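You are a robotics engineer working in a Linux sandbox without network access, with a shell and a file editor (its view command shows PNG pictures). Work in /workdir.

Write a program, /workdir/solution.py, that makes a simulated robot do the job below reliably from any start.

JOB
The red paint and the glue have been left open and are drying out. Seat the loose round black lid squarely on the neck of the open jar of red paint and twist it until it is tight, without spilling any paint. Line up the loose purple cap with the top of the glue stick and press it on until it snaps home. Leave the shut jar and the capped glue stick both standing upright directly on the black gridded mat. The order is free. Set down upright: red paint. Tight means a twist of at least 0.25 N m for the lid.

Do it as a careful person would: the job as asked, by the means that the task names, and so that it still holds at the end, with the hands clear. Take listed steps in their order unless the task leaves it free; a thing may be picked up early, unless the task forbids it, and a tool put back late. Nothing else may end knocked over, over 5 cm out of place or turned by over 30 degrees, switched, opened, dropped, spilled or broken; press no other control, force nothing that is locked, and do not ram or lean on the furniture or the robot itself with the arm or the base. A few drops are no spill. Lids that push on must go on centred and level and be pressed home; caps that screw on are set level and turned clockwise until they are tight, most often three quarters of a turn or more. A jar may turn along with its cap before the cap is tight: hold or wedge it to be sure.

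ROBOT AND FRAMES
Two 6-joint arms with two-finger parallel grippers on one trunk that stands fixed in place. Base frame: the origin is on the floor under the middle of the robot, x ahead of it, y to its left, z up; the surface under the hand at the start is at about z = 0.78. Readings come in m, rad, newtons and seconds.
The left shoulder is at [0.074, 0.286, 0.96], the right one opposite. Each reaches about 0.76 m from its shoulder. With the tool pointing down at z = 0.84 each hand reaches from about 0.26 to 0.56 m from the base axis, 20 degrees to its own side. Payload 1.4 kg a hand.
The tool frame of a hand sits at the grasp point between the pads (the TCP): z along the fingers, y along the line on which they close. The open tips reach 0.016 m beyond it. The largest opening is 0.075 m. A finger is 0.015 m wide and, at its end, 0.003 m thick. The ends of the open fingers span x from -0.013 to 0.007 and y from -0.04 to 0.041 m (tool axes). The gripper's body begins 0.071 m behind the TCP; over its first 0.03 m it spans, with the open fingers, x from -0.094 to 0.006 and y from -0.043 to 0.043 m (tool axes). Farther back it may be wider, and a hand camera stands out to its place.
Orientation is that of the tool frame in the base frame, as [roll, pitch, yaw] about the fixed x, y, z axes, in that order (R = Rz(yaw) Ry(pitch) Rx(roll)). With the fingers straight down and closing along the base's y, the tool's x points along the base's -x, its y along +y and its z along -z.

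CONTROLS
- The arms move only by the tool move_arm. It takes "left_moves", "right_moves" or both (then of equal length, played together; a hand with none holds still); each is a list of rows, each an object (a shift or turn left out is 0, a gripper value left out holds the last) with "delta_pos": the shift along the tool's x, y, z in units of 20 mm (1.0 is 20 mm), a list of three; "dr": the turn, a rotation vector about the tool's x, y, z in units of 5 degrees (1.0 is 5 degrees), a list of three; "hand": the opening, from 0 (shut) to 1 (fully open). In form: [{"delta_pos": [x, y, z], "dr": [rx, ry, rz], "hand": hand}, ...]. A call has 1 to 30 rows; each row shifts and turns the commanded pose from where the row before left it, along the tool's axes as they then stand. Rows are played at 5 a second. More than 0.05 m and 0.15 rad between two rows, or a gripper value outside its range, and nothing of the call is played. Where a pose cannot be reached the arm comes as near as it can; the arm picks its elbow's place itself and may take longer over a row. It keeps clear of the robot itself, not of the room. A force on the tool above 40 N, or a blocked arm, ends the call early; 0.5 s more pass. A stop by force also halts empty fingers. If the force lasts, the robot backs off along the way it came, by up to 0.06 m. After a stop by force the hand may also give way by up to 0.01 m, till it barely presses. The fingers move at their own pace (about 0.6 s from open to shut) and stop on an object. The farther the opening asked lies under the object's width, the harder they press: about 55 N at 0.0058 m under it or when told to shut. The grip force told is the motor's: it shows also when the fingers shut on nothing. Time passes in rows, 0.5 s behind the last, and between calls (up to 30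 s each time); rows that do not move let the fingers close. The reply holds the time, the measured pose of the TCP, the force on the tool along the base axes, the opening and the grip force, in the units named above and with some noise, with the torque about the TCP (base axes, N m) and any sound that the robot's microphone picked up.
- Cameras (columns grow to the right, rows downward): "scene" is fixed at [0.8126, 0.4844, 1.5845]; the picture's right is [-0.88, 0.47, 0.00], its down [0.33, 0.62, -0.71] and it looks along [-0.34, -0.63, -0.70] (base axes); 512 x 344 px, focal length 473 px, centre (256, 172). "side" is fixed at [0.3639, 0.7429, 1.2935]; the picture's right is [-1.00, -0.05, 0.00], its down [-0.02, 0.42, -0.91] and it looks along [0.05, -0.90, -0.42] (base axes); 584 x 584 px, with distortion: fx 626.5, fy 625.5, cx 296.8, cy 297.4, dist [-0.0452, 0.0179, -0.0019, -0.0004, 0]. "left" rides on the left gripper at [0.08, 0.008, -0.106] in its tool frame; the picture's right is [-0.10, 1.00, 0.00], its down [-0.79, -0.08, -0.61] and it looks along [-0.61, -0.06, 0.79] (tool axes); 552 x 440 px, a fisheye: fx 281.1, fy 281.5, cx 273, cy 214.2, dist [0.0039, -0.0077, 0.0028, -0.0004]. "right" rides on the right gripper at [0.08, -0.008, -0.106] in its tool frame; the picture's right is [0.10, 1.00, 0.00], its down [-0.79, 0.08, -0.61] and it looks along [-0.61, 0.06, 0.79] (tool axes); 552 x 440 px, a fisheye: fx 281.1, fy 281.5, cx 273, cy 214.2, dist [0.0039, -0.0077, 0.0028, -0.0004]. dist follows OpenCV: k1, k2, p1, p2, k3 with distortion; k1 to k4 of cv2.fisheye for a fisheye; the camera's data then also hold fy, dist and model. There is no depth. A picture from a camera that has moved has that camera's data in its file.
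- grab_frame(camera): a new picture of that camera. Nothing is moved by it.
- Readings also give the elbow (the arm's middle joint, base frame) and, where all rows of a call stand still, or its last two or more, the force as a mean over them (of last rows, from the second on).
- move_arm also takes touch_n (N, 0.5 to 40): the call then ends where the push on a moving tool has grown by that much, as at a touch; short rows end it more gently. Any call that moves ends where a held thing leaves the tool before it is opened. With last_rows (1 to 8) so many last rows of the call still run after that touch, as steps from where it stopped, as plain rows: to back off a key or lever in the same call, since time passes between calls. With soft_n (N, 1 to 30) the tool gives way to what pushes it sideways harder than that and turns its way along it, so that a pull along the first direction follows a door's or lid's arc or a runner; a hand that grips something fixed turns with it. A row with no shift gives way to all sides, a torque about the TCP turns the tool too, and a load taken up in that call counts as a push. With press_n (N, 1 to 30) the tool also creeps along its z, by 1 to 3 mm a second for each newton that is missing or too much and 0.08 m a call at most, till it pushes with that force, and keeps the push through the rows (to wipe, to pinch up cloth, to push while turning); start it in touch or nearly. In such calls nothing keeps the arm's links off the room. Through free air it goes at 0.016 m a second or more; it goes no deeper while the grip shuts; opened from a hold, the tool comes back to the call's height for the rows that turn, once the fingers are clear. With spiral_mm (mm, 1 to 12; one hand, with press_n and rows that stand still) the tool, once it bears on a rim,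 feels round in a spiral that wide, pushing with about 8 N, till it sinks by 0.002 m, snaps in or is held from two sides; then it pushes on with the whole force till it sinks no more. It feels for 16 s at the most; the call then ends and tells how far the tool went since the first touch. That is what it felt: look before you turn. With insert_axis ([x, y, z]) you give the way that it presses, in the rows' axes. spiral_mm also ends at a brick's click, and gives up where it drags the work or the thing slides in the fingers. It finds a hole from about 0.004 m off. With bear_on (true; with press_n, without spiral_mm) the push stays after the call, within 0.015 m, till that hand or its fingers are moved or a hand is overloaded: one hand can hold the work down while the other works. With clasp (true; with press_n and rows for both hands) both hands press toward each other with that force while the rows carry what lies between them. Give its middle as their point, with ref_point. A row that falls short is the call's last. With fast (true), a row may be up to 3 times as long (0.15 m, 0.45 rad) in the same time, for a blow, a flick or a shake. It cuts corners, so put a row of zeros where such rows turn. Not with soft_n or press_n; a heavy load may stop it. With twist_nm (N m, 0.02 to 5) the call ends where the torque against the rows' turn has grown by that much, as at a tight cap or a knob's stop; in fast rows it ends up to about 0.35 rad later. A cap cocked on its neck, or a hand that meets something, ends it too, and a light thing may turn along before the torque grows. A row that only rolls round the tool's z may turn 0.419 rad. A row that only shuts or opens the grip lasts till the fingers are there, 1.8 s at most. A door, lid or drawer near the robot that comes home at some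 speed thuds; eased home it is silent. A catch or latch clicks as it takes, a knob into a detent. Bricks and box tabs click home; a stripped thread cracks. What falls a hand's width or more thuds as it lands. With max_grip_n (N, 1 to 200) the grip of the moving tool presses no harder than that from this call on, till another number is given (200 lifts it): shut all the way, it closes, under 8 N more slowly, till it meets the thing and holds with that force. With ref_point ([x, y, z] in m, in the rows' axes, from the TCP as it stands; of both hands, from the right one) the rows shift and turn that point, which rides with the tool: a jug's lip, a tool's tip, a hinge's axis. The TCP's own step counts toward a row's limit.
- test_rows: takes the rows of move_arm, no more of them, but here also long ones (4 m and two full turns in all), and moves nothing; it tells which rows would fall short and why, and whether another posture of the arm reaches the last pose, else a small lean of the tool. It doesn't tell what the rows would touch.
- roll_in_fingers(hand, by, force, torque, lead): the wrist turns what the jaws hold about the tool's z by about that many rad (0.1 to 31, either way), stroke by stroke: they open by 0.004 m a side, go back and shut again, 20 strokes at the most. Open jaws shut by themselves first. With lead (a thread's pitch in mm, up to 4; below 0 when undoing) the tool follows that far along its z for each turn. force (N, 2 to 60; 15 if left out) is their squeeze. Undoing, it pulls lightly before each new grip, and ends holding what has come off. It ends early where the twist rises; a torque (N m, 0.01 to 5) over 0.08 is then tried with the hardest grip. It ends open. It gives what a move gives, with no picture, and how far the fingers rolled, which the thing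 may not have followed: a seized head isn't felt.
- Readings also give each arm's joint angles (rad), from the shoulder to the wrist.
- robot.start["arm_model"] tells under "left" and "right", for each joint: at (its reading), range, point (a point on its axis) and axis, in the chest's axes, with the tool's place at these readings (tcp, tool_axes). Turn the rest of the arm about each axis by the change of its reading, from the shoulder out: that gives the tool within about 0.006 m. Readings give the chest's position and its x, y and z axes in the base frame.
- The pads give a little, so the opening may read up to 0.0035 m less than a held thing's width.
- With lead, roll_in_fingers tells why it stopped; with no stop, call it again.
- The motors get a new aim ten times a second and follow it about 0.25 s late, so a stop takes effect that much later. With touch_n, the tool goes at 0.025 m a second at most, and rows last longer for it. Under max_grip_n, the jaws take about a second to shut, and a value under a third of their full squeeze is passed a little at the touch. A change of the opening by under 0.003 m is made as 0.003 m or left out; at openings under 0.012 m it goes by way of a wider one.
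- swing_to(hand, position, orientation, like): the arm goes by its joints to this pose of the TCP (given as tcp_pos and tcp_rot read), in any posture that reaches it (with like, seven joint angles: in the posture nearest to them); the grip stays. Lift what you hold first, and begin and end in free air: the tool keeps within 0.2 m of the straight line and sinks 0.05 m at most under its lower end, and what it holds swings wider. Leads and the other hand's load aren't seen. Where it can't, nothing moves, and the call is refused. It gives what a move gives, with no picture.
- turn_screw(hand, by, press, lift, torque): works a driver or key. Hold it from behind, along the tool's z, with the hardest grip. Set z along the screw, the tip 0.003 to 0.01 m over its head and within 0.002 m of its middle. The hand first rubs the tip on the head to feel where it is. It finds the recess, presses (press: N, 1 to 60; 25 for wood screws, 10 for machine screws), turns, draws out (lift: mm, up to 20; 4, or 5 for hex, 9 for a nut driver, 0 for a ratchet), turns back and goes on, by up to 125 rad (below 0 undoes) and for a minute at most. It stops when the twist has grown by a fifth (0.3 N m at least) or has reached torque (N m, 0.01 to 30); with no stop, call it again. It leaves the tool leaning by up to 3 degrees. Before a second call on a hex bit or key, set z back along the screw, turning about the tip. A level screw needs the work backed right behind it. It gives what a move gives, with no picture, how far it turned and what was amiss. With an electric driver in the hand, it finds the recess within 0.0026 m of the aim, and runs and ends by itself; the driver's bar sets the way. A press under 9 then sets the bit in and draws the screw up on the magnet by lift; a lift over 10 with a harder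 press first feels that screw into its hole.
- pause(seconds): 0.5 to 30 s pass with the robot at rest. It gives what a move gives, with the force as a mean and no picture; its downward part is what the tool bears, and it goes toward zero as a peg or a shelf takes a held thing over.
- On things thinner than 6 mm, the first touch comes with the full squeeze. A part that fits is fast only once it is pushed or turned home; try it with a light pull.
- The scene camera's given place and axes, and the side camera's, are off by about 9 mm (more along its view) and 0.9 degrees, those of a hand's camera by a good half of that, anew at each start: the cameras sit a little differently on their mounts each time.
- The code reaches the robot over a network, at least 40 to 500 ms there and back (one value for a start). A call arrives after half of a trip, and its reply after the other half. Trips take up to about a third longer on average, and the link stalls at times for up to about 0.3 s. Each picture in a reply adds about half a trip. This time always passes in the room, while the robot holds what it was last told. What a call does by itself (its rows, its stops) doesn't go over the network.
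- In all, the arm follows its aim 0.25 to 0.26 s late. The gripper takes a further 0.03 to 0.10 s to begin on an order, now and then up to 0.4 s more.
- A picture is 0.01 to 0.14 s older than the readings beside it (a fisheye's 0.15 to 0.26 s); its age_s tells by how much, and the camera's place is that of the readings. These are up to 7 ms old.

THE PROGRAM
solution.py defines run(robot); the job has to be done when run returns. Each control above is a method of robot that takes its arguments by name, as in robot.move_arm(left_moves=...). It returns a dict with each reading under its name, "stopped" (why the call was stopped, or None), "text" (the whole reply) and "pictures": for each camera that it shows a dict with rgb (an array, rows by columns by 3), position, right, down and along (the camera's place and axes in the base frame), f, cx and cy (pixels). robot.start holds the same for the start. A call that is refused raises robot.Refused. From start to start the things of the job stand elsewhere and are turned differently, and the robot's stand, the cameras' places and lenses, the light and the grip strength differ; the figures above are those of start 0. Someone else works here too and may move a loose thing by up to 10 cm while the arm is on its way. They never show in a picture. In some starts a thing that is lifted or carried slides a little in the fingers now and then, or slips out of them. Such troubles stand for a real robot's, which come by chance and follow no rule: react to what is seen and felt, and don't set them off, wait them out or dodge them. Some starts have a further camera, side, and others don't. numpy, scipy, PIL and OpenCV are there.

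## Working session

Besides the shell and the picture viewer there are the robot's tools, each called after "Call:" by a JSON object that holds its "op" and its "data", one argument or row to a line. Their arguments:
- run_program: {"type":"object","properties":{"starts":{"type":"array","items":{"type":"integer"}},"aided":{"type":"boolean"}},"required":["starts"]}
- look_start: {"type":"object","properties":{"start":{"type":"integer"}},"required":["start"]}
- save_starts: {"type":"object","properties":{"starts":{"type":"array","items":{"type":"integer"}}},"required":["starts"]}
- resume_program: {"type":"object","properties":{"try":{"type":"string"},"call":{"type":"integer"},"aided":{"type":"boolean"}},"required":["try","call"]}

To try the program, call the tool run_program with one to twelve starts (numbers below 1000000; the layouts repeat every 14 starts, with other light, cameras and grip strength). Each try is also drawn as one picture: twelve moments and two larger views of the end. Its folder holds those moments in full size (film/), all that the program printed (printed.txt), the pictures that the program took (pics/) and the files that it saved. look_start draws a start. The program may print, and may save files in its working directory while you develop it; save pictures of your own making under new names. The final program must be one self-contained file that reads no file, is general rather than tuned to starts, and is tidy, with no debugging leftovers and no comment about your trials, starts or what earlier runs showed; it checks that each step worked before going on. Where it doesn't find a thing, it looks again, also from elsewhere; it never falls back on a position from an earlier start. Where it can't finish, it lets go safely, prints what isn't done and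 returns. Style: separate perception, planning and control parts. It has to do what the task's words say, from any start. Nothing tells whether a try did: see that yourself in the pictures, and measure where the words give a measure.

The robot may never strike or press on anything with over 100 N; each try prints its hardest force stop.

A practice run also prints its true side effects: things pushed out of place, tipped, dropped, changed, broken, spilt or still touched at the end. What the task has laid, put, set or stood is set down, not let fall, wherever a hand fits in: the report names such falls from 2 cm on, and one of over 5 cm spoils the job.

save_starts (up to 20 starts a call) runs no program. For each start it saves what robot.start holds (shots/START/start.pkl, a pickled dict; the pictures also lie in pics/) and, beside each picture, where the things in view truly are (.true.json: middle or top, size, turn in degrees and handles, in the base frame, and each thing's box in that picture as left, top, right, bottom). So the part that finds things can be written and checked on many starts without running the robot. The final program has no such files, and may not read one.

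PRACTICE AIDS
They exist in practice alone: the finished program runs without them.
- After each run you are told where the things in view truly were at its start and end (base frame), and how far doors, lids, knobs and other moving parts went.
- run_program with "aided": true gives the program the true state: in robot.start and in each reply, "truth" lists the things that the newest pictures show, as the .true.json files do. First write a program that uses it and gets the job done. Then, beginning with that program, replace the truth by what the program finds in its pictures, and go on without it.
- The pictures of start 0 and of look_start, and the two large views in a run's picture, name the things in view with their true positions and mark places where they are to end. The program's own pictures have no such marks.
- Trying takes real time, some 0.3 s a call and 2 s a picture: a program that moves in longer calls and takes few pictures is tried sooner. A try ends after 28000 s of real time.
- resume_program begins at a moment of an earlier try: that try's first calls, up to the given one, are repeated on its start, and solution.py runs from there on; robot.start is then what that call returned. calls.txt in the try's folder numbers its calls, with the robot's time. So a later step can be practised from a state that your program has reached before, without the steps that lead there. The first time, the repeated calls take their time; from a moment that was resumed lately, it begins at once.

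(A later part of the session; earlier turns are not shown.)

```bash
cd /workdir; ls; ls src dev runs; wc -l src/*; cat mk.sh; cat src/p1.py
```

```text
dev
mk.sh
pics
runs
shots
solution.py
src
start0
tab.py
dev:
a1.py
a10.py
a11.py
a12.py
a2.py
a3.py
a4.py
a5.py
a6.py
a7.py
a8.py
a9.py
base.py
e2.py
e3.py
e4.py
g1.py
g2.py
gt.py
gt2.py
gt_003_start0.pkl
gt_003_start3.pkl
gt_004_start2.pkl
mont.py
per.py
replay.py
t_find.py
v1.py

runs:
002_start0
003_start0
003_start3
004_start2
005_start2
006_start1
007_start1
008_start1
009_start1
010_start1
010_start2
011_start1
012_start1
013_start1
014_start1

src:
dev_rec.py
p1.py
p2.py
p4.py
x1.py
x2.py
x3.py
x4.py
x5.py
x6.py
x7.py
x8.py
x_common.py
   25 src/dev_rec.py
  532 src/p1.py
  154 src/p2.py
  116 src/p4.py
   33 src/x1.py
   44 src/x2.py
   51 src/x3.py
   22 src/x4.py
   41 src/x5.py
   15 src/x6.py
   53 src/x7.py
   34 src/x8.py
   30 src/x_common.py
 1150 total
#!/bin/sh
cd /workdir/src; cat p1.py p2.py p4.py dev_rec.py x_common.py $1 > ../solution.py; cd ..; python3 -c "import solution"
# ---------------------------------------------------------------- geometry
import numpy as np, cv2
from scipy.ndimage import map_coordinates
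from scipy.spatial.transform import Rotation

UP = np.array([0.0, 0.0, 1.0])
TABLE_Z = 0.78
MAT_Z = TABLE_Z + 0.006
MAT_HALF = np.array([0.178, 0.254])
GRID_PITCH = 0.0254
GRID_CELLS = (12, 18)
TIP = np.array([0.0065, 0.0017, 0.013])   # fingertip's corner nearest the camera; y from the pad outward


def rot(v):
    return cv2.Rodrigues(np.asarray(v, float))[0]


def rotvec(R):
    return Rotation.from_matrix(R).as_rotvec()


def pose(R, p):
    T = np.eye(4)
    T[:3, :3], T[:3, 3] = R, p
    return T


def inv(T):
    return pose(T[:3, :3].T, -T[:3, :3].T @ T[:3, 3])


def apply(T, points):
    return np.asarray(points) @ T[:3, :3].T + T[:3, 3]


def nudged(T, x):
    """T shifted by x[:3] and turned about its own origin by x[3:], both along the outer axes."""
    return pose(rot(x[3:]) @ T[:3, :3], T[:3, 3] + x[:3])


def unit(v):
    return v / (np.linalg.norm(v, axis=-1, keepdims=True) + 1e-12)


def orthonormal(R):
    U, _, V = np.linalg.svd(R)
    return U @ V


def sigmoid(x):
    return 0.5 + 0.5 * np.tanh(0.5 * x)


def sample(image, uv, smooth=False):
    """Image values at sub-pixel places uv[..., 2]."""
    flat = uv.reshape(-1, 2).astype(np.float32)
    count = len(flat)
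    flat = np.concatenate([flat, np.zeros((-count % 256 + 256, 2), np.float32)]).reshape(-1, 256, 2)
    out = cv2.remap(image, flat, None, cv2.INTER_CUBIC if smooth else cv2.INTER_LINEAR,
                    borderMode=cv2.BORDER_REPLICATE)
    return out.reshape((-1,) + image.shape[2:])[:count].reshape(uv.shape[:-1] + image.shape[2:])


def jacobian(function, size, step=1e-5):
    base = function(np.zeros(size))
    return base, np.stack([(function(d) - base) / step for d in np.eye(size) * step], -1)


RED, PURPLE, WHITE, BLACK, OTHER = range(5)


class Picture:
    """One picture with its lens and its pose T (camera to base)."""

    def __init__(self, data):
        self.rgb = data["rgb"].astype(np.float32)
        self.gray = cv2.cvtColor(self.rgb, cv2.COLOR_RGB2GRAY)
        self.focal = np.array([data["f"], data.get("fy", data["f"])])
        self.centre = np.array([data["cx"], data["cy"]])
        self.fisheye = data.get("model") == "fisheye"
        self.dist = np.array(data.get("dist", np.zeros(5)), float)
        self.T = pose(orthonormal(np.array([data["right"], data["down"], data["along"]]).T), data["position"])
        self.clear = np.zeros(self.gray.shape, np.float32)
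        self.clear[3:-3, 3:-3] = 1
        if self.fisheye:
            v, u = np.indices(self.gray.shape)
            self.clear[np.hypot(u - self.centre[0], v - self.centre[1]) > 0.53 * self.gray.shape[1]] = 0
        self._colours = None

    def pixels(self, local):
        x, y, z = local[..., 0], local[..., 1], local[..., 2]
        k = self.dist
        if self.fisheye:
            r = np.hypot(x, y) + 1e-12
            t = np.arctan2(r, z)
            s = t * t
            gain = t * (1 + s * (k[0] + s * (k[1] + s * (k[2] + s * k[3])))) / r
            return np.stack([x * gain, y * gain], -1) * self.focal + self.centre
        z = np.maximum(z, 1e-3)
        x, y = np.clip(x / z, -1.2, 1.2), np.clip(y / z, -1.2, 1.2)
        s = x * x + y * y
        gain = 1 + s * (k[0] + s * (k[1] + s * k[4]))
        return np.stack([x * gain + 2 * k[2] * x * y + k[3] * (s + 2 * x * x),
                         y * gain + k[2] * (s + 2 * y * y) + 2 * k[3] * x * y], -1) * self.focal + self.centre

    def project(self, points, T=None):
        T = self.T if T is None else T
        return self.pixels((np.asarray(points) - T[:3, 3]) @ T[:3, :3])

    def rays(self, uv):
        """Unit rays in the camera's axes."""
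        m = (np.asarray(uv, float) - self.centre) / self.focal
        k = self.dist
        if self.fisheye:
            d = np.linalg.norm(m, axis=-1, keepdims=True) + 1e-12
            t = d
            for _ in range(4):
                s = t * t
                t = d / (1 + s * (k[0] + s * (k[1] + s * (k[2] + s * k[3]))))
            return np.concatenate([m * np.sin(t) / d, np.cos(t)], -1)
        ray = np.concatenate([m, np.ones(m.shape[:-1] + (1,))], -1)
        for _ in range(5):
            ray[..., :2] += m - (self.pixels(ray) - self.centre) / self.focal
        return unit(ray)

    def on_plane(self, uv, z):
        """Where pixels meet the level plane at z; far away for those that miss it."""
        d = self.rays(uv) @ self.T[:3, :3].T
        return self.T[:3, 3] + d * ((z - self.T[2, 3]) / np.minimum(d[..., 2], -1e-3))[..., None]

    def hide(self, uv, margin):
        """Mark the convex hull of these pixels as not to be trusted."""
        hull = cv2.convexHull(np.round(np.clip(uv, -2000, 2000)).astype(np.int32))
        cv2.fillConvexPoly(self.clear, hull, 0)
        cv2.polylines(self.clear, [hull], True, 0, 2 * margin)

    @property
    def colours(self):
        """Per pixel, how much it looks red, purple, white and black, judged against the wood around."""
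        if self._colours is None:
            uv = np.stack(np.meshgrid(np.arange(0, self.gray.shape[1], 3), np.arange(0, self.gray.shape[0], 3)), -1)
            p = self.on_plane(uv, TABLE_Z)
            rgb = self.rgb[::3, ::3]
            wood = ((np.abs(p[..., 0] - 0.45) < 0.2) & (np.abs(p[..., 1]) < 0.45) & (self.clear[::3, ::3] > 0)
                    & (rgb[..., 0] > 1.2 * rgb[..., 2]) & (rgb[..., 0] < 1.6 * rgb[..., 1]) & (rgb[..., 0] > 90))
            tone = np.median(rgb[wood], 0) if wood.sum() > 50 else np.array([200.0, 158.0, 120.0])
            balance = (np.array([0.78, 0.62, 0.47]) / tone).astype(np.float32)
            r, g, b = cv2.split(cv2.GaussianBlur(self.rgb, (0, 0), 0.6) * balance + np.float32(0.04))
            red = sigmoid((np.log(r / g) - 0.68) / 0.07) * sigmoid((np.log(r / b) - 0.6) / 0.1)
            purple = sigmoid((np.log(b / g) - 0.25) / 0.06) * sigmoid((np.log(r / g) + 0.05) / 0.05)
            plain = (1 - red) * (1 - purple)
            white = plain * sigmoid((np.log(b / r) + 0.3) / 0.04) * sigmoid((g - 0.42) / 0.04)
            black = plain * sigmoid((0.42 - r) / 0.035)
            self._colours = cv2.merge([red, purple, white, black]).astype(np.float32)
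        return self._colours


def hide_gripper(picture, mount, gap, margin):
    """Mask out the hand in its own camera's picture; mount is the camera's pose in the tool frame."""
    def hide(corners):
        c = np.array(corners, float)
        edges = c[:, None, None] + (c[None, :, None] - c[:, None, None]) * np.linspace(0, 1, 5)[:, None]
        picture.hide(picture.project(edges.reshape(-1, 3), mount), margin)
    for side in (-1, 1):
        y = lambda out: side * (gap / 2 + out)
        hide([(0.0065, y(0), 0.013), (0.0065, y(0.002), 0.013), (-0.001, y(0), 0.013),
              (0.006, y(0.0085), -0.016), (-0.02, y(0), -0.016)])
        hide([(0.006, y(0.0085), -0.016), (-0.02, y(0), -0.016), (0.006, y(0), -0.016),
              (0.006, y(0.018), -0.04), (0.006, y(0), -0.045), (-0.045, y(0), -0.045)])
        hide([(0.006, y(0.018), -0.04), (0.006, y(0), -0.045), (-0.045, y(0), -0.045),
              (0.008, y(0.024), -0.075), (-0.094, y(0), -0.071), (-0.094, y(0.024), -0.075)])
    hide([(x, y, z) for x in (-0.094, 0.006) for y in (-0.05, 0.05) for z in (-0.068, -0.1)])
    picture.clear[int(picture.project([0.0, 0.0, -0.08], mount)[1]):] = 0


def find_fingertip(picture, guess):
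    """The pixel of a dark fingertip against a bright ground, or None."""
    x0, y0 = int(guess[0]) - 45, int(guess[1]) - 45
    zoom = cv2.resize(picture.gray[y0:y0 + 100, x0:x0 + 90], None, fx=4, fy=4, interpolation=cv2.INTER_CUBIC)
    ground, finger = np.percentile(zoom[:160], 60), np.percentile(zoom[300:], 15)
    count, labels, stats, _ = cv2.connectedComponentsWithStats((zoom < (ground + finger) / 2).astype(np.uint8))
    if count < 2 or ground < finger + 50:
        return None
    blob = labels == 1 + np.argmax(stats[1:, cv2.CC_STAT_AREA])
    rows, cols = np.nonzero(blob)
    top = rows.min()
    if not 8 < top < 310 or any(blob[top + 4 * d].sum() > 4 * w for d, w in ((2, 9), (10, 20), (20, 32))):
        return None
    return (np.array([cols[rows <= top + 5].mean(), top - 0.5]) + 0.5) / 4 - 0.5 + (x0, y0)


def mount_from_fingertips(picture, mount, gap):
    """The camera's pose in the tool frame that puts both fingertips where they show, or None."""
    tips = np.array([[TIP[0], side * (gap / 2 + TIP[1]), TIP[2]] for side in (-1, 1)])
    seen = [find_fingertip(picture, uv) for uv in picture.project(tips, mount)]
    if any(uv is None for uv in seen):
        return None
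    weight = np.diag(1 / np.array([0.005] * 3 + [0.006] * 3) ** 2)
    x = np.zeros(6)
    for _ in range(4):
        e, J = jacobian(lambda d: (picture.project(tips, nudged(mount, x + d)) - seen).ravel() / 0.25, 6)
        x -= np.linalg.solve(J.T @ J + weight, J.T @ e + weight @ x)
    return nudged(mount, x) if x @ weight @ x < 36 else None


class Shape:
    """A round thing: its outline as (radius, height) in mm from foot to top, and the colour up to each next corner."""

    def __init__(self, name, outline):
        self.name = name
        self.r, self.z = np.array([o[:2] for o in outline], float).T / 1000
        self.colour = np.array([o[2] for o in outline[:-1]])
        self.height, self.radius = self.z.max(), self.r.max()

    def cast(self, eye, rays):
        """Colour of, and distance to, the first surface on each ray (the thing's own frame); OTHER for a miss."""
        d = rays[:, None]
        r0, z0, dr, dz = self.r[:-1], self.z[:-1], np.diff(self.r), np.diff(self.z)
        flat = np.abs(dz) < 1e-7
        slope = dr / np.where(flat, 1, dz)
        radius0, growth = r0 + slope * (eye[2] - z0), slope * d[..., 2]
        a = d[..., 0] ** 2 + d[..., 1] ** 2 - growth ** 2 + 1e-14
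        b = eye[0] * d[..., 0] + eye[1] * d[..., 1] - radius0 * growth
        disc = b * b - a * (eye[0] ** 2 + eye[1] ** 2 - radius0 ** 2)
        root = np.sqrt(np.maximum(disc, 0))
        level = (z0 - eye[2]) / (d[..., 2] + 1e-14)
        best = np.full(level.shape, np.inf)
        for sign in (-1, 1):
            t = np.where(flat, level, (-b + sign * root) / a)
            p = eye + d * t[..., None]
            part = np.where(flat, (np.hypot(p[..., 0], p[..., 1]) - r0) / (dr + 1e-14), (p[..., 2] - z0) / (dz + 1e-14))
            best = np.minimum(best, np.where((flat | (disc > 0)) & (t > 0) & (part >= 0) & (part <= 1), t, np.inf))
        depth = best.min(1)
        return np.where(np.isfinite(depth), self.colour[best.argmin(1)], OTHER), depth

    def edges(self, eye, spacing):
        """Points and directions along the rims and the side contours seen from eye."""
        points, along = [], []
        for r, z in zip(self.r, self.z):
            if r > 0:
                a = np.linspace(0, 2 * np.pi, max(16, int(2 * np.pi * r / spacing)), endpoint=False)
                points.append(np.c_[r * np.cos(a), r * np.sin(a), np.full(len(a), z)])
                along.append(np.c_[-np.sin(a), np.cos(a), np.zeros(len(a))])
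        for r, z, dr, dz in zip(self.r, self.z, np.diff(self.r), np.diff(self.z)):
            cosine = (r + dr / dz * (eye[2] - z)) / np.hypot(eye[0], eye[1]) if dz > 0 else 2
            if abs(cosine) < 1:
                count = max(1, int(dz / spacing))
                f = (np.arange(count) + 0.5)[:, None] / count
                for a in np.arctan2(eye[1], eye[0]) + np.arccos(cosine) * np.array([-1, 1]):
                    step = np.array([dr * np.cos(a), dr * np.sin(a), dz])
                    points.append(np.array([r * np.cos(a), r * np.sin(a), z]) + f * step)
                    along.append(np.tile(unit(step), (count, 1)))
        return np.concatenate(points), np.concatenate(along)


def cast_scene(picture, things, uv):
    """Colour, distance and index of the nearest of things [(shape, pose)] at each pixel."""
    rays = picture.rays(uv) @ picture.T[:3, :3].T
    hits = [shape.cast(apply(inv(T), picture.T[:3, 3]), rays @ T[:3, :3]) for shape, T in things]
    colours, depths = np.array([h[0] for h in hits]), np.array([h[1] for h in hits])
    first = depths.argmin(0)
    return colours[first, np.arange(len(uv))], depths.min(0), first


def match_edges(picture, shape, T, reach, others=()):
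    """Find the thing's colour edges within reach pixels of where pose T puts them.

    Returns the edge points (own frame), the pixels found, the edges' normals, and how many were looked for."""
    eye = apply(inv(T), picture.T[:3, 3])
    points, along = shape.edges(eye, 2.5 * np.linalg.norm(eye) / picture.focal[0])
    uv = picture.project(apply(T, points))
    tangent = unit(picture.project(apply(T, points + 1e-4 * along)) - uv)
    normal = np.c_[-tangent[:, 1], tangent[:, 0]]
    scene = [(shape, T)] + list(others)
    near, far = ([cast_scene(picture, scene, uv + s * d * normal) for s in (-1, 1)] for d in (0.1, 1.8))
    distance = np.linalg.norm(points - eye, axis=1)
    keep = ((near[0][0] != near[1][0]) & (near[0][0] == far[0][0]) & (near[1][0] == far[1][0])
            & (np.minimum(near[0][1], near[1][1]) > 0.96 * distance)
            & (sample(picture.clear, uv) > 0.99))
    points, uv, normal = points[keep], uv[keep], normal[keep]
    sides = [near[0][0][keep], near[1][0][keep]]
    steps = np.arange(-np.ceil(reach) - 2, np.ceil(reach) + 2.1, 0.5)
    line = uv[:, None] + normal[:, None] * steps[:, None]
    rgb, colours = sample(picture.rgb, line, True), sample(picture.colours, line)
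    strength = np.linalg.norm(rgb[:, 5:-3] - rgb[:, 3:-5], axis=-1) + np.linalg.norm(rgb[:, 6:-2] - rgb[:, 2:-6], axis=-1) / 2
    index = np.arange(len(uv))
    score = np.minimum(strength, 60) + 0.1 * strength
    for mine, theirs, window in ((sides[0], sides[1], slice(0, -8)), (sides[1], sides[0], slice(8, None))):
        like = colours[index, window, np.where(mine == OTHER, theirs, mine)]
        score *= np.where((mine == OTHER)[:, None], 1 - like, like)
    score[:, 1:-1] *= (strength[:, 1:-1] >= strength[:, 2:]) & (strength[:, 1:-1] >= strength[:, :-2])
    score[:, [0, -1]] = 0
    best = np.clip((score / (1 + (steps[4:-4] / reach) ** 2)).argmax(1), 1, score.shape[1] - 2)
    a, b, c = (strength[index, best + k] for k in (-1, 0, 1))
    offset = steps[4:-4][best] + 0.25 * (a - c) / np.minimum(a - 2 * b + c, -1e-6)
    found = uv + normal * offset[:, None]
    good = (score[index, best] > 8) & (sample(picture.clear, found) > 0.99)
    return points[good], found[good], normal[good], len(uv)


def grid_lines():
    """Points on the mat's grid lines between the crossings, and the direction across each line."""
    points, across = [], []
    for f in (0.25, 0.5, 0.75):
        for i in range(-6, 7):
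            points += [(i, j + f, 0) for j in range(-9, 9)]
            across += [(1, 0, 0)] * 18
        for j in range(-9, 10):
            points += [(i + f, j, 0) for i in range(-6, 6)]
            across += [(0, 1, 0)] * 12
    return np.array(points) * GRID_PITCH, np.array(across, float)


GRID_POINTS, GRID_ACROSS = grid_lines()


def ridges(picture):
    """How much each pixel looks like a thin bright line on a dark ground."""
    fine = cv2.GaussianBlur(picture.gray, (0, 0), 0.8)
    dark = cv2.erode(fine, np.ones((7, 7))) < 120
    return (fine - cv2.GaussianBlur(picture.gray, (0, 0), 2.5)) * dark * picture.clear


def match_grid(picture, ridge, T, mat, share):
    """Find the grid lines within a share of their pitch of where camera pose T and mat pose mat put them."""
    points, across = apply(mat, GRID_POINTS), GRID_ACROSS @ mat[:3, :3].T
    uv = picture.project(points, T)
    tangent = unit(picture.project(points + 1e-3 * np.cross(UP, across), T) - uv)
    normal = np.c_[-tangent[:, 1], tangent[:, 0]]
    pitch = np.abs(((picture.project(points + 1e-3 * across, T) - uv) * normal).sum(1)) * GRID_PITCH * 1e3
    keep = (pitch > 5) & (sample(picture.clear, uv) > 0.99)
    points, uv, normal, reach = points[keep], uv[keep], normal[keep], np.maximum(pitch[keep] * share, 1.5)
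    steps = np.linspace(-1, 1, 17)
    values = sample(ridge, uv[:, None] + normal[:, None] * (steps * reach[:, None])[..., None], True)
    peak = values.argmax(1)
    good = (peak > 0) & (peak < 16) & (values.max(1) > 3)
    a, b, c = (values[good, peak[good] + k] for k in (-1, 0, 1))
    offset = (steps[peak[good]] + (a - c) / np.minimum(a - 2 * b + c, -1e-6) / 16) * reach[good]
    return points[good], uv[good] + normal[good] * offset[:, None], normal[good], len(uv)


def square_to_grid(picture, mat):
    """The camera's orientation that makes the straight edges on and near the mat run along its sides."""
    smooth = cv2.GaussianBlur(picture.gray, (0, 0), 0.7)
    gx, gy = cv2.Scharr(smooth, -1, 1, 0) / 32, cv2.Scharr(smooth, -1, 0, 1) / 32
    xx, xy, yy = (cv2.GaussianBlur(m, (0, 0), 1.5) for m in (gx * gx, gx * gy, gy * gy))
    straight = np.hypot(xx - yy, 2 * xy) > 0.8 * (xx + yy)
    v, u = np.nonzero(straight & (gx * gx + gy * gy > 6) & (cv2.erode(picture.clear, np.ones((5, 5))) > 0))
    uv = np.c_[u, v].astype(float)
    near = (np.abs(apply(inv(mat), picture.on_plane(uv, MAT_Z))[:, :2]) < MAT_HALF + 0.04).all(1)
    angle = 0.5 * np.arctan2(2 * xy, xx - yy)[v, u][near]
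    uv = uv[near]
    rays = picture.rays(uv) @ picture.T[:3, :3].T
    planes = unit(np.cross(rays, picture.rays(uv + 0.5 * np.c_[-np.sin(angle), np.cos(angle)]) @ picture.T[:3, :3].T))

    def angles(turn):
        axes = rot(turn).T @ mat[:3, :2]
        return planes @ axes / np.sqrt(1.001 - (rays @ axes) ** 2)

    turn = np.zeros(3)
    for scale in (0.15, 0.1, 0.1, 0.07, 0.05, 0.05, 0.04, 0.04, 0.03, 0.03):
        e, J = jacobian(lambda d: angles(turn + d), 3)
        pick = np.arange(len(e)), np.abs(e).argmin(1)
        e, J = e[pick], J[pick]
        w = 1 / (1 + (e / scale) ** 2) ** 2
        turn -= np.linalg.solve((J.T * w) @ J + 0.3 * np.eye(3), (J.T * w) @ e + 0.3 * turn)
    return rot(turn) @ picture.T[:3, :3]


def slide_onto_grid(picture, ridge, T, mat, span):
    """The shift of camera pose T, up to span in height and half a cell sideways, that fits the solid lines best."""
    places = [np.arange(-half - 0.05, half + 0.05, 0.001) for half in MAT_HALF]
    plane = np.stack(np.meshgrid(*places, [0.0], indexing="ij"), -1)[:, :, 0]
    eye = apply(inv(mat), T[:3, 3])
    lines = np.clip(sample(ridge, picture.project(apply(mat, plane), T)), 0, 15)
    lines *= np.linalg.norm(plane - eye, axis=-1) < 3 * eye[2]
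    rises, shifts = np.arange(-span, span, 0.001), np.arange(-GRID_PITCH / 2, GRID_PITCH / 2, 0.0005)
    scale = (eye[2] / (eye[2] + rises))[:, None, None]
    scores = []
    for axis, run in enumerate([(1, 7), (7, 1)]):
        profile = cv2.erode(lines, np.ones(run)).sum(1 - axis)
        teeth = (np.arange(GRID_CELLS[axis] + 1) - GRID_CELLS[axis] / 2) * GRID_PITCH
        scores.append(np.interp(eye[axis] + (teeth - eye[axis] - shifts[:, None]) * scale, places[axis], profile).sum(-1))
    best = (scores[0].max(1) + scores[1].max(1)).argmax()
    shift = [shifts[scores[0][best].argmax()], shifts[scores[1][best].argmax()], rises[best]]
    return pose(T[:3, :3], T[:3, 3] + mat[:3, :3] @ shift)


def count_cells(picture, T, mat):
    """Camera pose T, moved by whole grid cells so that the mat's rim lies where the picture turns from mat to wood."""
    cells = np.arange(-2, 3) * GRID_PITCH
    for axis in (0, 1):
        rim = np.zeros((2, 2, 60, 3))
        rim[..., 1 - axis] = np.linspace(-0.9, 0.9, 60) * MAT_HALF[1 - axis]
        rim[..., axis] = np.outer(MAT_HALF[axis] + np.array([0.007, -0.007]), [-1, 1])[..., None]
        uv = picture.project(apply(mat, rim) - cells[:, None, None, None, None] * mat[:3, axis], T)
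        wood, clear = sample(woodness(picture), uv), sample(picture.clear, uv)
        score = ((wood[:, 0] - wood[:, 1]) * clear[:, 0] * clear[:, 1]).sum((1, 2))
        T = pose(T[:3, :3], T[:3, 3] + cells[(score - 40 * np.abs(cells)).argmax()] * mat[:3, axis])
    return T


def woodness(picture):
    """Per pixel, 1 for the bright, warm table and 0 for the dark, neutral mat."""
    return (np.clip((picture.rgb[..., 0] - picture.rgb[..., 2]) / 40, 0, 1) + np.clip((picture.gray - 70) / 80, 0, 1)) / 2


def find_mat(pictures):
    """The mat's rough pose from where its rim shows best, or None."""
    cell = 0.005
    xs, ys = np.arange(0.2, 1.15, cell), np.arange(-0.65, 0.65, cell)
    plane = np.stack(np.meshgrid(xs, ys, [MAT_Z], indexing="ij"), -1)[:, :, 0]
    wood = 0
    for picture in pictures:
        uv = picture.project(plane)
        wood = wood + (sample(woodness(picture), uv) - 0.5) * sample(picture.clear, uv) * (0.4 if picture.fisheye else 1)
    offsets = np.stack(np.meshgrid(*[np.arange(-68, 69) * cell] * 2, [0], indexing="ij"), -1)[:, :, 0]
    best = (0.25, None)
    for yaw in np.radians(np.arange(-20, 21)):
        beyond = (np.abs(offsets @ rot([0, 0, yaw]))[..., :2] - MAT_HALF).max(-1)
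        template = np.clip(beyond / 0.008, -1, 1) * np.clip((0.03 - np.abs(beyond)) / 0.01, 0, 1)
        score = cv2.filter2D(wood, -1, template / np.abs(template).sum(), borderType=cv2.BORDER_CONSTANT)
        i, j = np.unravel_index(score.argmax(), score.shape)
        if score[i, j] > best[0] / 2.5:
            best = (2.5 * score[i, j], pose(rot([0, 0, yaw]), plane[i, j]))
    return best[1]


def lock_onto_grid(picture, ridge, T, mat, prior):
    """Refine camera pose T on the grid. Returns the pose, its information matrix, the lines hit and their share."""
    x = np.zeros(6)
    for share in (0.3, 0.2, 0.15, 0.1, 0.1):
        points, found, normal, tried = match_grid(picture, ridge, nudged(T, x), mat, share)
        if len(points) < 30:
            return T, np.zeros((6, 6)), 0, 0.0
        for _ in range(3):
            e, J = jacobian(lambda d: ((picture.project(points, nudged(T, x + d)) - found) * normal).sum(1), 6)
            w = 1 / (1 + (e / (5 * share)) ** 2) ** 2
            H = (J.T * w) @ J
            x -= np.linalg.solve(H + prior, (J.T * w) @ e + prior @ x)
    hits = int((np.abs(e) < 0.5).sum())
    return nudged(T, x), H, hits, hits / tried


JAR = Shape("jar", [(0, 0, RED), (24.15, 0, RED), (26.15, 3.2, RED), (26.15, 30, RED), (23, 38.7, RED), (19.82, 44.1, BLACK),
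                    (22.44, 44.1, BLACK), (22.44, 46.3, BLACK), (19.82, 46.3, RED), (19.82, 58.07, RED), (17.8, 58.07, RED),
                    (17.8, 30, RED), (0, 30)])
STICK = Shape("glue stick", [(0, 0, PURPLE), (11.6, 0, PURPLE), (11.6, 15, WHITE), (11.6, 55.9, PURPLE), (11.6, 61.1, PURPLE),
                             (9.71, 61.1, PURPLE), (9.71, 71.5, PURPLE), (8.59, 71.5, WHITE), (8.59, 78.7, WHITE), (0, 78.7)])
CAP = Shape("cap", [(0, 0, PURPLE), (11.42, 0, PURPLE), (11.42, 25.5, PURPLE), (0, 25.5)])
LID = Shape("lid", [(0, 0, BLACK), (22.67, 0, BLACK), (22.67, 11.56, BLACK), (21.87, 12.36, BLACK), (0, 12.36)])


def fit_pose(picture, shape, T, spread, reaches, others=()):
    """Refine a thing's pose T on its edges, within the spread given for its shift and tilt.

    Returns the pose, the number of edge points that lie on the outline and their share of those looked for."""
    prior = np.diag(1 / np.array([spread[0], spread[0], spread[1], spread[2], spread[2], 1e-4]) ** 2)
    x = np.zeros(6)
    for reach in reaches:
        points, found, normal, tried = match_edges(picture, shape, nudged(T, x), reach, others)
        if len(points) < 8:
            return T, 0, 0.0
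        for _ in range(3):
            e, J = jacobian(lambda d: ((picture.project(apply(nudged(T, x + d), points)) - found) * normal).sum(1), 6)
            w = 1 / (1 + (e / (0.35 * reach)) ** 2) ** 2
            x -= np.linalg.solve((J.T * w) @ J + prior, (J.T * w) @ e + prior @ x)
    hits = int((np.abs(e) < 0.7).sum())
    return nudged(T, x), hits, hits / tried


def likeness(colours, shape, expected):
    """How well sampled colours fit the expected ones; the jar's white label may stand in for its red."""
    like = np.take_along_axis(colours, np.broadcast_to(expected, colours.shape[:-1])[..., None], -1)[..., 0]
    return like + 0.7 * colours[..., WHITE] * (expected == RED)


def probes(shape):
    """Points on and just beside a standing thing, with x toward the viewer, and the colours expected on it."""
    heights = np.linspace(0.1, 0.9, 3 + int(shape.height / 0.012)) * shape.height
    on, expected = [], []
    for z in heights:
        colour, depth = shape.cast(np.array([1.0, 0, z]), np.array([[-1.0, 0, 0]]))
        on += [((1 - depth[0]) * np.cos(a), (1 - depth[0]) * np.sin(a), z) for a in (-0.7, 0, 0.7)]
        expected += [colour[0]] * 3
    ring = np.array([(np.cos(a), np.sin(a), 0) for a in np.arange(8) * np.pi / 4])
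    on += list(ring * 0.6 * shape.r[shape.z == shape.height].max() + UP * shape.height)
    expected += [shape.colour[-1]] * 8
    beside = ring * (shape.radius + 0.006)
    beside = np.r_[beside[[-2, -1, 0, 1, 2]], beside[2:7] + UP * shape.height, beside[[2, 6]] + UP * shape.height / 2]
    return np.array(on), np.array(expected), beside


def score_places(picture, shape, places):
    """For each place on the table, how much the picture looks as if the thing stood there."""
    on, expected, beside = probes(shape)
    toward = unit((picture.T[:3, 3] - places) * [1, 1, 0])
    axes = np.stack([toward, np.cross(UP, toward), np.broadcast_to(UP, toward.shape)], 1)
    uv = picture.project(places[:, None] + np.r_[on, beside] @ axes)
    colours, clear = sample(picture.colours, uv), sample(picture.clear, uv)
    like, seen = likeness(colours[:, :len(on)], shape, expected), clear[:, :len(on)]
    own = (colours[:, :len(on), shape.colour[0]] * seen).sum(1) / (expected == shape.colour[0]).sum()
    spill = (colours[:, len(on):, shape.colour[0]] * clear[:, len(on):] + 0.3 * (1 - clear[:, len(on):])).mean(1)
    return ((like * seen).sum(1) / (0.5 * seen.sum(1) + 0.5 * len(on)) - spill) * np.minimum(1, own / 0.4)


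def agreement(picture, shape, T, others=()):
    """How well the colours within the thing's outline fit (0 to 1), and the share of it that is in plain view."""
    box = picture.project(apply(T, [(x, y, z) for x in (-shape.radius, shape.radius)
                                    for y in (-shape.radius, shape.radius) for z in (0, shape.height)]))
    uv = np.stack(np.meshgrid(*np.linspace(box.min(0), box.max(0), 24).T), -1).reshape(-1, 2)
    whole = (cast_scene(picture, [(shape, T)], uv)[0] != OTHER).sum()
    expected, _, first = cast_scene(picture, [(shape, T)] + list(others), uv)
    mine = (expected != OTHER) & (first == 0) & (sample(picture.clear, uv) > 0.9)
    if not mine.any():
        return 0.0, 0.0
    return float(likeness(sample(picture.colours, uv[mine]), shape, expected[mine]).mean()), mine.sum() / whole


def search(picture, shape, places, others=()):
    """The best few of these places for a standing thing, leaving out what other known things cover."""
    clear = picture.clear.copy()
    for other, T in others:
        picture.hide(picture.project(apply(T, other.edges(np.array([1.0, 0, 1]), 0.01)[0])), 1)
    score = score_places(picture, shape, places)
    picture.clear = clear
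    found = []
    while len(found) < 3 and score.max() > 0.3:
        found.append((float(score.max()), places[score.argmax()]))
        score[np.linalg.norm(places - found[-1][1], axis=1) < 0.025] = 0
    return found
```

```bash
cd /workdir; cat src/p2.py src/p4.py
```

```text
# ---------------------------------------------------------------- arm model

JOINTS = [0, 1, 3, 4, 5, 6]     # of the seven angles read, the third is fixed


def tool_axes(azimuth, tilt):
    """Fingers down and closing level, leaning by tilt so that they point toward the azimuth."""
    return rot([0, 0, azimuth]) @ rot([0, -tilt, 0]) @ np.diag([-1.0, 1.0, -1.0])


def difference(A, B):
    """The nudge that takes pose B to pose A."""
    return np.r_[A[:3, 3] - B[:3, 3], rotvec(A[:3, :3] @ B[:3, :3].T)]


class Kinematics:
    """The arm as its motors read it: a yaw, three pitches, a yaw and a roll."""

    def __init__(self, start, hand):
        model, chest = start["arm_model"][hand], np.array(start["chest position"])
        self.home, self.limits = np.array(model["at"])[JOINTS], np.array(model["range"])[JOINTS]
        self.axes, self.points = unit(np.array(model["axis"])[JOINTS]), np.array(model["point"])[JOINTS] + chest
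        self.home_tool = pose(orthonormal(np.array(model["tool_axes"]).T), np.array(model["tcp"]) + chest)
        self.square = np.array([0, 0, 1.5, 0, np.pi / 2, 0])
        self.square_chain = _, axes, points = self.chain(self.square)
        along = np.linalg.lstsq(np.c_[axes[4], -axes[5]], points[5] - points[4], rcond=None)[0]
        self.square_wrist = points[4] + axes[4] * along[0]

    def chain(self, q):
        """The tool's pose, and each joint's axis and a point on it."""
        R, p, axes, points = np.eye(3), np.zeros(3), [], []
        for axis, point, angle in zip(self.axes, self.points, q - self.home):
            axes.append(R @ axis)
            points.append(R @ point + p)
            R = R @ rot(axis * angle)
            p = points[-1] - R @ point
        return pose(R, p) @ self.home_tool, np.array(axes), np.array(points)

    def tool(self, q):
        return self.chain(q)[0]

    def joints(self, T):
        """The joint angles for tool pose T with the elbow up, or None beyond the arm's length."""
        tool, axes, points = self.square_chain
        motion = T @ inv(tool)
        wrist = apply(motion, self.square_wrist) - points[0]
        yaw = np.arctan2(wrist[1], wrist[0])
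        back = rot([0, 0, -yaw])
        R, wrist = back @ motion[:3, :3], back @ wrist + points[0]

        def flat(v):
            return complex(v[0], -v[2])

        def angle(axis, a, b):
            return np.arctan2(axis @ cross(a, b), a @ b)

        pitch = np.angle(flat(cross(axes[3], R @ axes[5]) * (cross(axes[3], axes[5]) @ axes[4])) / flat(axes[4]))
        span = flat(wrist - points[1]) - flat(self.square_wrist - points[3]) * np.exp(1j * pitch)
        upper, fore = flat(points[2] - points[1]), flat(points[3] - points[2])
        cosine = (abs(span) ** 2 - abs(upper) ** 2 - abs(fore) ** 2) / (2 * abs(upper) * abs(fore))
        if abs(cosine) > 1:
            return None
        elbow = np.arccos(cosine) - np.angle(fore / upper)
        shoulder = np.angle(span / (upper + fore * np.exp(1j * elbow)))
        R = rot([0, -pitch, 0]) @ R
        swing = angle(axes[4], axes[5], R @ axes[5])
        roll = angle(axes[5], axes[4], rot(-swing * axes[4]) @ R @ axes[4])
        bend = np.angle(np.exp(1j * (pitch - shoulder - elbow)))
        return self.square + [yaw * np.sign(axes[0][2]), shoulder, elbow, bend, swing, roll]

    def margin(self, q):
        """How far the joints are from their limits, in rad."""
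        return -1.0 if q is None else min((q - self.limits[:, 0]).min(), (self.limits[:, 1] - q).min())

    def weight_torques(self, q):
        """Roughly, what the arm's own weight puts on its three pitch joints."""
        tool, axes, p = self.chain(q)
        centres = np.array([(p[1] + p[2]) / 2, (p[2] + p[3]) / 2, p[3], p[5], (p[5] + tool[:3, 3]) / 2])
        weights = 9.81 * np.array([1.4, 1.0, 0.4, 0.4, 0.7])
        return np.array([axes[j] @ cross(UP, weights[j - 1:] @ (centres[j - 1:] - p[j])) for j in (1, 2, 3)])


def cross(a, b):
    return np.array([a[1] * b[2] - a[2] * b[1], a[2] * b[0] - a[0] * b[2], a[0] * b[1] - a[1] * b[0]])


class Calibration:
    """Where a hand and its camera truly are for given joint readings, learned from the mat's grid.

    The state holds the joints' zero errors, the arm's shift against the mat, the camera's turn on the hand, the
    joints' sag under load, and a last part for what the newest picture showed beyond all that."""

    SPREAD = np.r_[[0.04] * 6, 0.02, 0.02, 0.01, [0.007] * 3, [0.003] * 3]
    LOCAL = np.r_[[0.0008] * 3, [0.003] * 3]

    def __init__(self, kinematics, mount):
        self.kinematics, self.mount = kinematics, mount
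        self.x = np.zeros(21)
        self.P = np.diag(np.r_[self.SPREAD, self.LOCAL] ** 2)

    def tool(self, q, x=None):
        x = self.x if x is None else x
        bent = q + x[:6]
        bent[1:4] += x[12:15] * self.kinematics.weight_torques(q)
        return nudged(self.kinematics.tool(bent), x[15:] + np.r_[x[6:9], 0, 0, 0])

    def camera(self, q, x=None):
        x = self.x if x is None else x
        return self.tool(q, x) @ pose(rot(x[9:12]), 0) @ self.mount

    def joints(self, T):
        """The readings at which the tool truly has pose T, or None."""
        aim = T
        for _ in range(4):
            q = self.kinematics.joints(aim)
            if q is None:
                return None
            aim = nudged(aim, difference(T, self.tool(q)))
        return self.kinematics.joints(aim)

    def sensitivity(self, q):
        camera = self.camera(q)
        return jacobian(lambda d: difference(self.camera(q, self.x + d), camera), 21)[1]

    def observe(self, picture, q, mat):
        """Learn from the grid in a picture taken at readings q, and give the picture its true pose."""
        self.x[15:] = 0
        self.P[15:], self.P[:, 15:] = 0, 0
        self.P[15:, 15:] = np.diag(self.LOCAL ** 2)
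        picture.T = T = self.camera(q)
        S = self.sensitivity(q)
        expected = S @ self.P @ S.T
        ridge = ridges(picture)
        doubt = np.sqrt(np.trace(expected[:3, :3]) + 0.04 * np.trace(expected[3:, 3:]))
        if doubt > 0.005:
            loose = np.diag([1e4] * 3 + [1e3] * 3)
            T = pose(square_to_grid(picture, mat), T[:3, 3])
            T = lock_onto_grid(picture, ridge, slide_onto_grid(picture, ridge, T, mat, min(0.03, 2 * doubt)), mat, loose)[0]
            T, H, hits, share = lock_onto_grid(picture, ridge, count_cells(picture, T, mat) if doubt > 0.02 else T, mat, loose)
            good = hits > 250 and share > 0.5
        else:
            T, H, hits, share = lock_onto_grid(picture, ridge, T, mat, np.linalg.inv(expected) / 4)
            good = hits > 40 and share > 0.4
        self.report = (round(doubt * 1e3, 1), hits, round(share, 2), good, np.round(difference(T, picture.T) * np.r_[[1e3] * 3, [57.3] * 3], 1))
        if good:
            before, prior = self.x.copy(), np.linalg.inv(self.P)
            for _ in range(3):
                S = self.sensitivity(q)
                self.P = np.linalg.inv(prior + S.T @ H @ S)
                self.x = self.x + self.P @ (S.T @ H @ difference(T, self.camera(q)) + prior @ (before - self.x))
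            picture.T = self.camera(q)
        return good


# ---------------------------------------------------------------- control

class Arm:
    """One arm, moved to true poses and seen through its own camera."""

    STIFFNESS = np.array([80.0, 80, 80, 10, 10, 10])    # N m per rad
    TRAIL = np.array([3, 8, 7, 5, 4, 4]) * 1e-3         # how far each joint stays behind its command, rad

    def __init__(self, robot, hand, mat):
        self.robot, self.hand, self.mat = robot, hand, mat
        self.kinematics = Kinematics(robot.start, hand)
        self.take_in(robot.start)
        self.command = self.q.copy()
        picture = Picture(robot.start["pictures"][hand])
        self.given_mount = inv(self.reading) @ picture.T
        self.mounts = []
        self.calibration = Calibration(self.kinematics, self.given_mount)
        self.find_mount(picture)

    def take_in(self, reply):
        self.reply = reply
        self.reading = pose(Rotation.from_euler("xyz", self.read("tcp_rot")).as_matrix(), self.read("tcp_pos"))
        self.q = self.kinematics.joints(self.reading)
        self.gap = float(self.read("finger_gap"))

    def read(self, name):
        return np.array(self.reply[f"{self.hand}_{name}"])

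    @property
    def tool(self):
        return self.calibration.tool(self.q)

    def find_mount(self, picture):
        mount = mount_from_fingertips(picture, self.given_mount, self.gap) if self.gap > 0.06 else None
        if mount is not None:
            self.mounts.append(mount)
            places = np.array([m[:3, 3] for m in self.mounts])
            self.calibration.mount = self.mounts[np.linalg.norm(places - np.median(places, 0), axis=1).argmin()]

    def look(self):
        picture = Picture(self.robot.grab_frame(camera=self.hand)["pictures"][self.hand])
        self.find_mount(picture)
        hide_gripper(picture, self.calibration.mount, self.gap, 3 if self.mounts else 15)
        picture.locked = self.calibration.observe(picture, self.q, self.mat)
        return picture

    def play(self, commands, opening=None, **options):
        """Send these joint commands, one a row. Returns why the move was stopped, or None."""
        for first in range(0, len(commands), 30):
            rows, last = [], self.kinematics.tool(self.command)
            for self.command in commands[first:first + 30]:
                aim = self.kinematics.tool(self.command)
                step, last = inv(last) @ aim, aim
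                rows.append({"delta_pos": (step[:3, 3] / 0.02).tolist(), "dr": (np.degrees(rotvec(step[:3, :3])) / 5).tolist()})
                if opening is not None:
                    rows[-1]["hand"] = opening
            self.take_in(self.robot.move_arm(**{self.hand + "_moves": rows}, **options))
            if self.reply["stopped"] or "out of reach" in self.reply["text"]:
                self.command = self.q.copy()
                return self.reply["stopped"] or "out of reach"
        return None

    def follow(self, path, still=1, **options):
        """Move through these joint readings, leading each joint by what it trails."""
        path = np.array([self.q] + list(path))
        lead = self.TRAIL * np.tanh((path[1:] - path[np.maximum(np.arange(len(path) - 1) - 2, 0)]) / 0.004)
        commands = list(path[1:] + lead)
        return self.play(commands + commands[-1:] * still, **options)

    def travel(self, T, step=0.03, **options):
        """Go to pose T by turning all joints evenly."""
        goal = self.calibration.joints(T)
        for count in range(2, 200):
            path = self.q + (goal - self.q) * (1 - np.cos(np.linspace(0, np.pi, count + 1)))[:, None] / 2
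            tools = [self.kinematics.tool(q) for q in path]
            moves = np.array([difference(a, b) for a, b in zip(tools[1:], tools)])
            if np.linalg.norm(moves[:, :3], axis=1).max() < step and np.linalg.norm(moves[:, 3:], axis=1).max() < 4 * step:
                return self.follow(path[1:], **options)

    def glide(self, T, step=0.015, **options):
        """Go to pose T along a straight line."""
        start = self.tool
        move = difference(T, start)
        count = 2 + int(1.5 * max(np.linalg.norm(move[:3]) / step, np.linalg.norm(move[3:]) / (5 * step)))
        parts = (1 - np.cos(np.linspace(0, np.pi, count + 1)[1:])) / 2
        return self.follow([self.calibration.joints(nudged(start, move * part)) for part in parts], **options)

    def settle(self, T, tolerance=0.0006, tries=6):
        """Creep up on pose T until the readings are there."""
        goal = self.calibration.joints(T)
        for _ in range(tries):
            miss = difference(T, self.tool)
            if np.hypot(miss[0], miss[1]) < tolerance and abs(miss[2]) < 2 * tolerance and np.linalg.norm(miss[3:]) < 0.012:
                break
            self.play([self.command + 0.6 * (goal - self.q)] * 3)
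        return difference(T, self.tool)

    def twist_rates(self, q, point):
        """How a point on the tool moves and turns with each joint."""
        _, axes, points = self.kinematics.chain(q)
        correction = self.calibration.tool(q) @ inv(self.kinematics.tool(q))
        axes, points = axes @ correction[:3, :3].T, apply(correction, points)
        return np.vstack([np.cross(axes, point - points).T, axes.T])

    def loaded(self, q, point, force, torque=0.0):
        """The command with which the soft joints, held at q, push the point down and twist it clockwise."""
        return q + self.twist_rates(q, point).T @ [0, 0, -force, 0, 0, -torque] / self.STIFFNESS

    def bear(self, point, force, rows=5, still=2):
        goal = self.loaded(self.q, point, force)
        return self.play(list(np.linspace(self.command, goal, rows + 1)[1:]) + [goal] * still)

    def wrench(self, point):
        return np.linalg.solve(self.twist_rates(self.q, point).T, self.STIFFNESS * (self.command - self.q))
```

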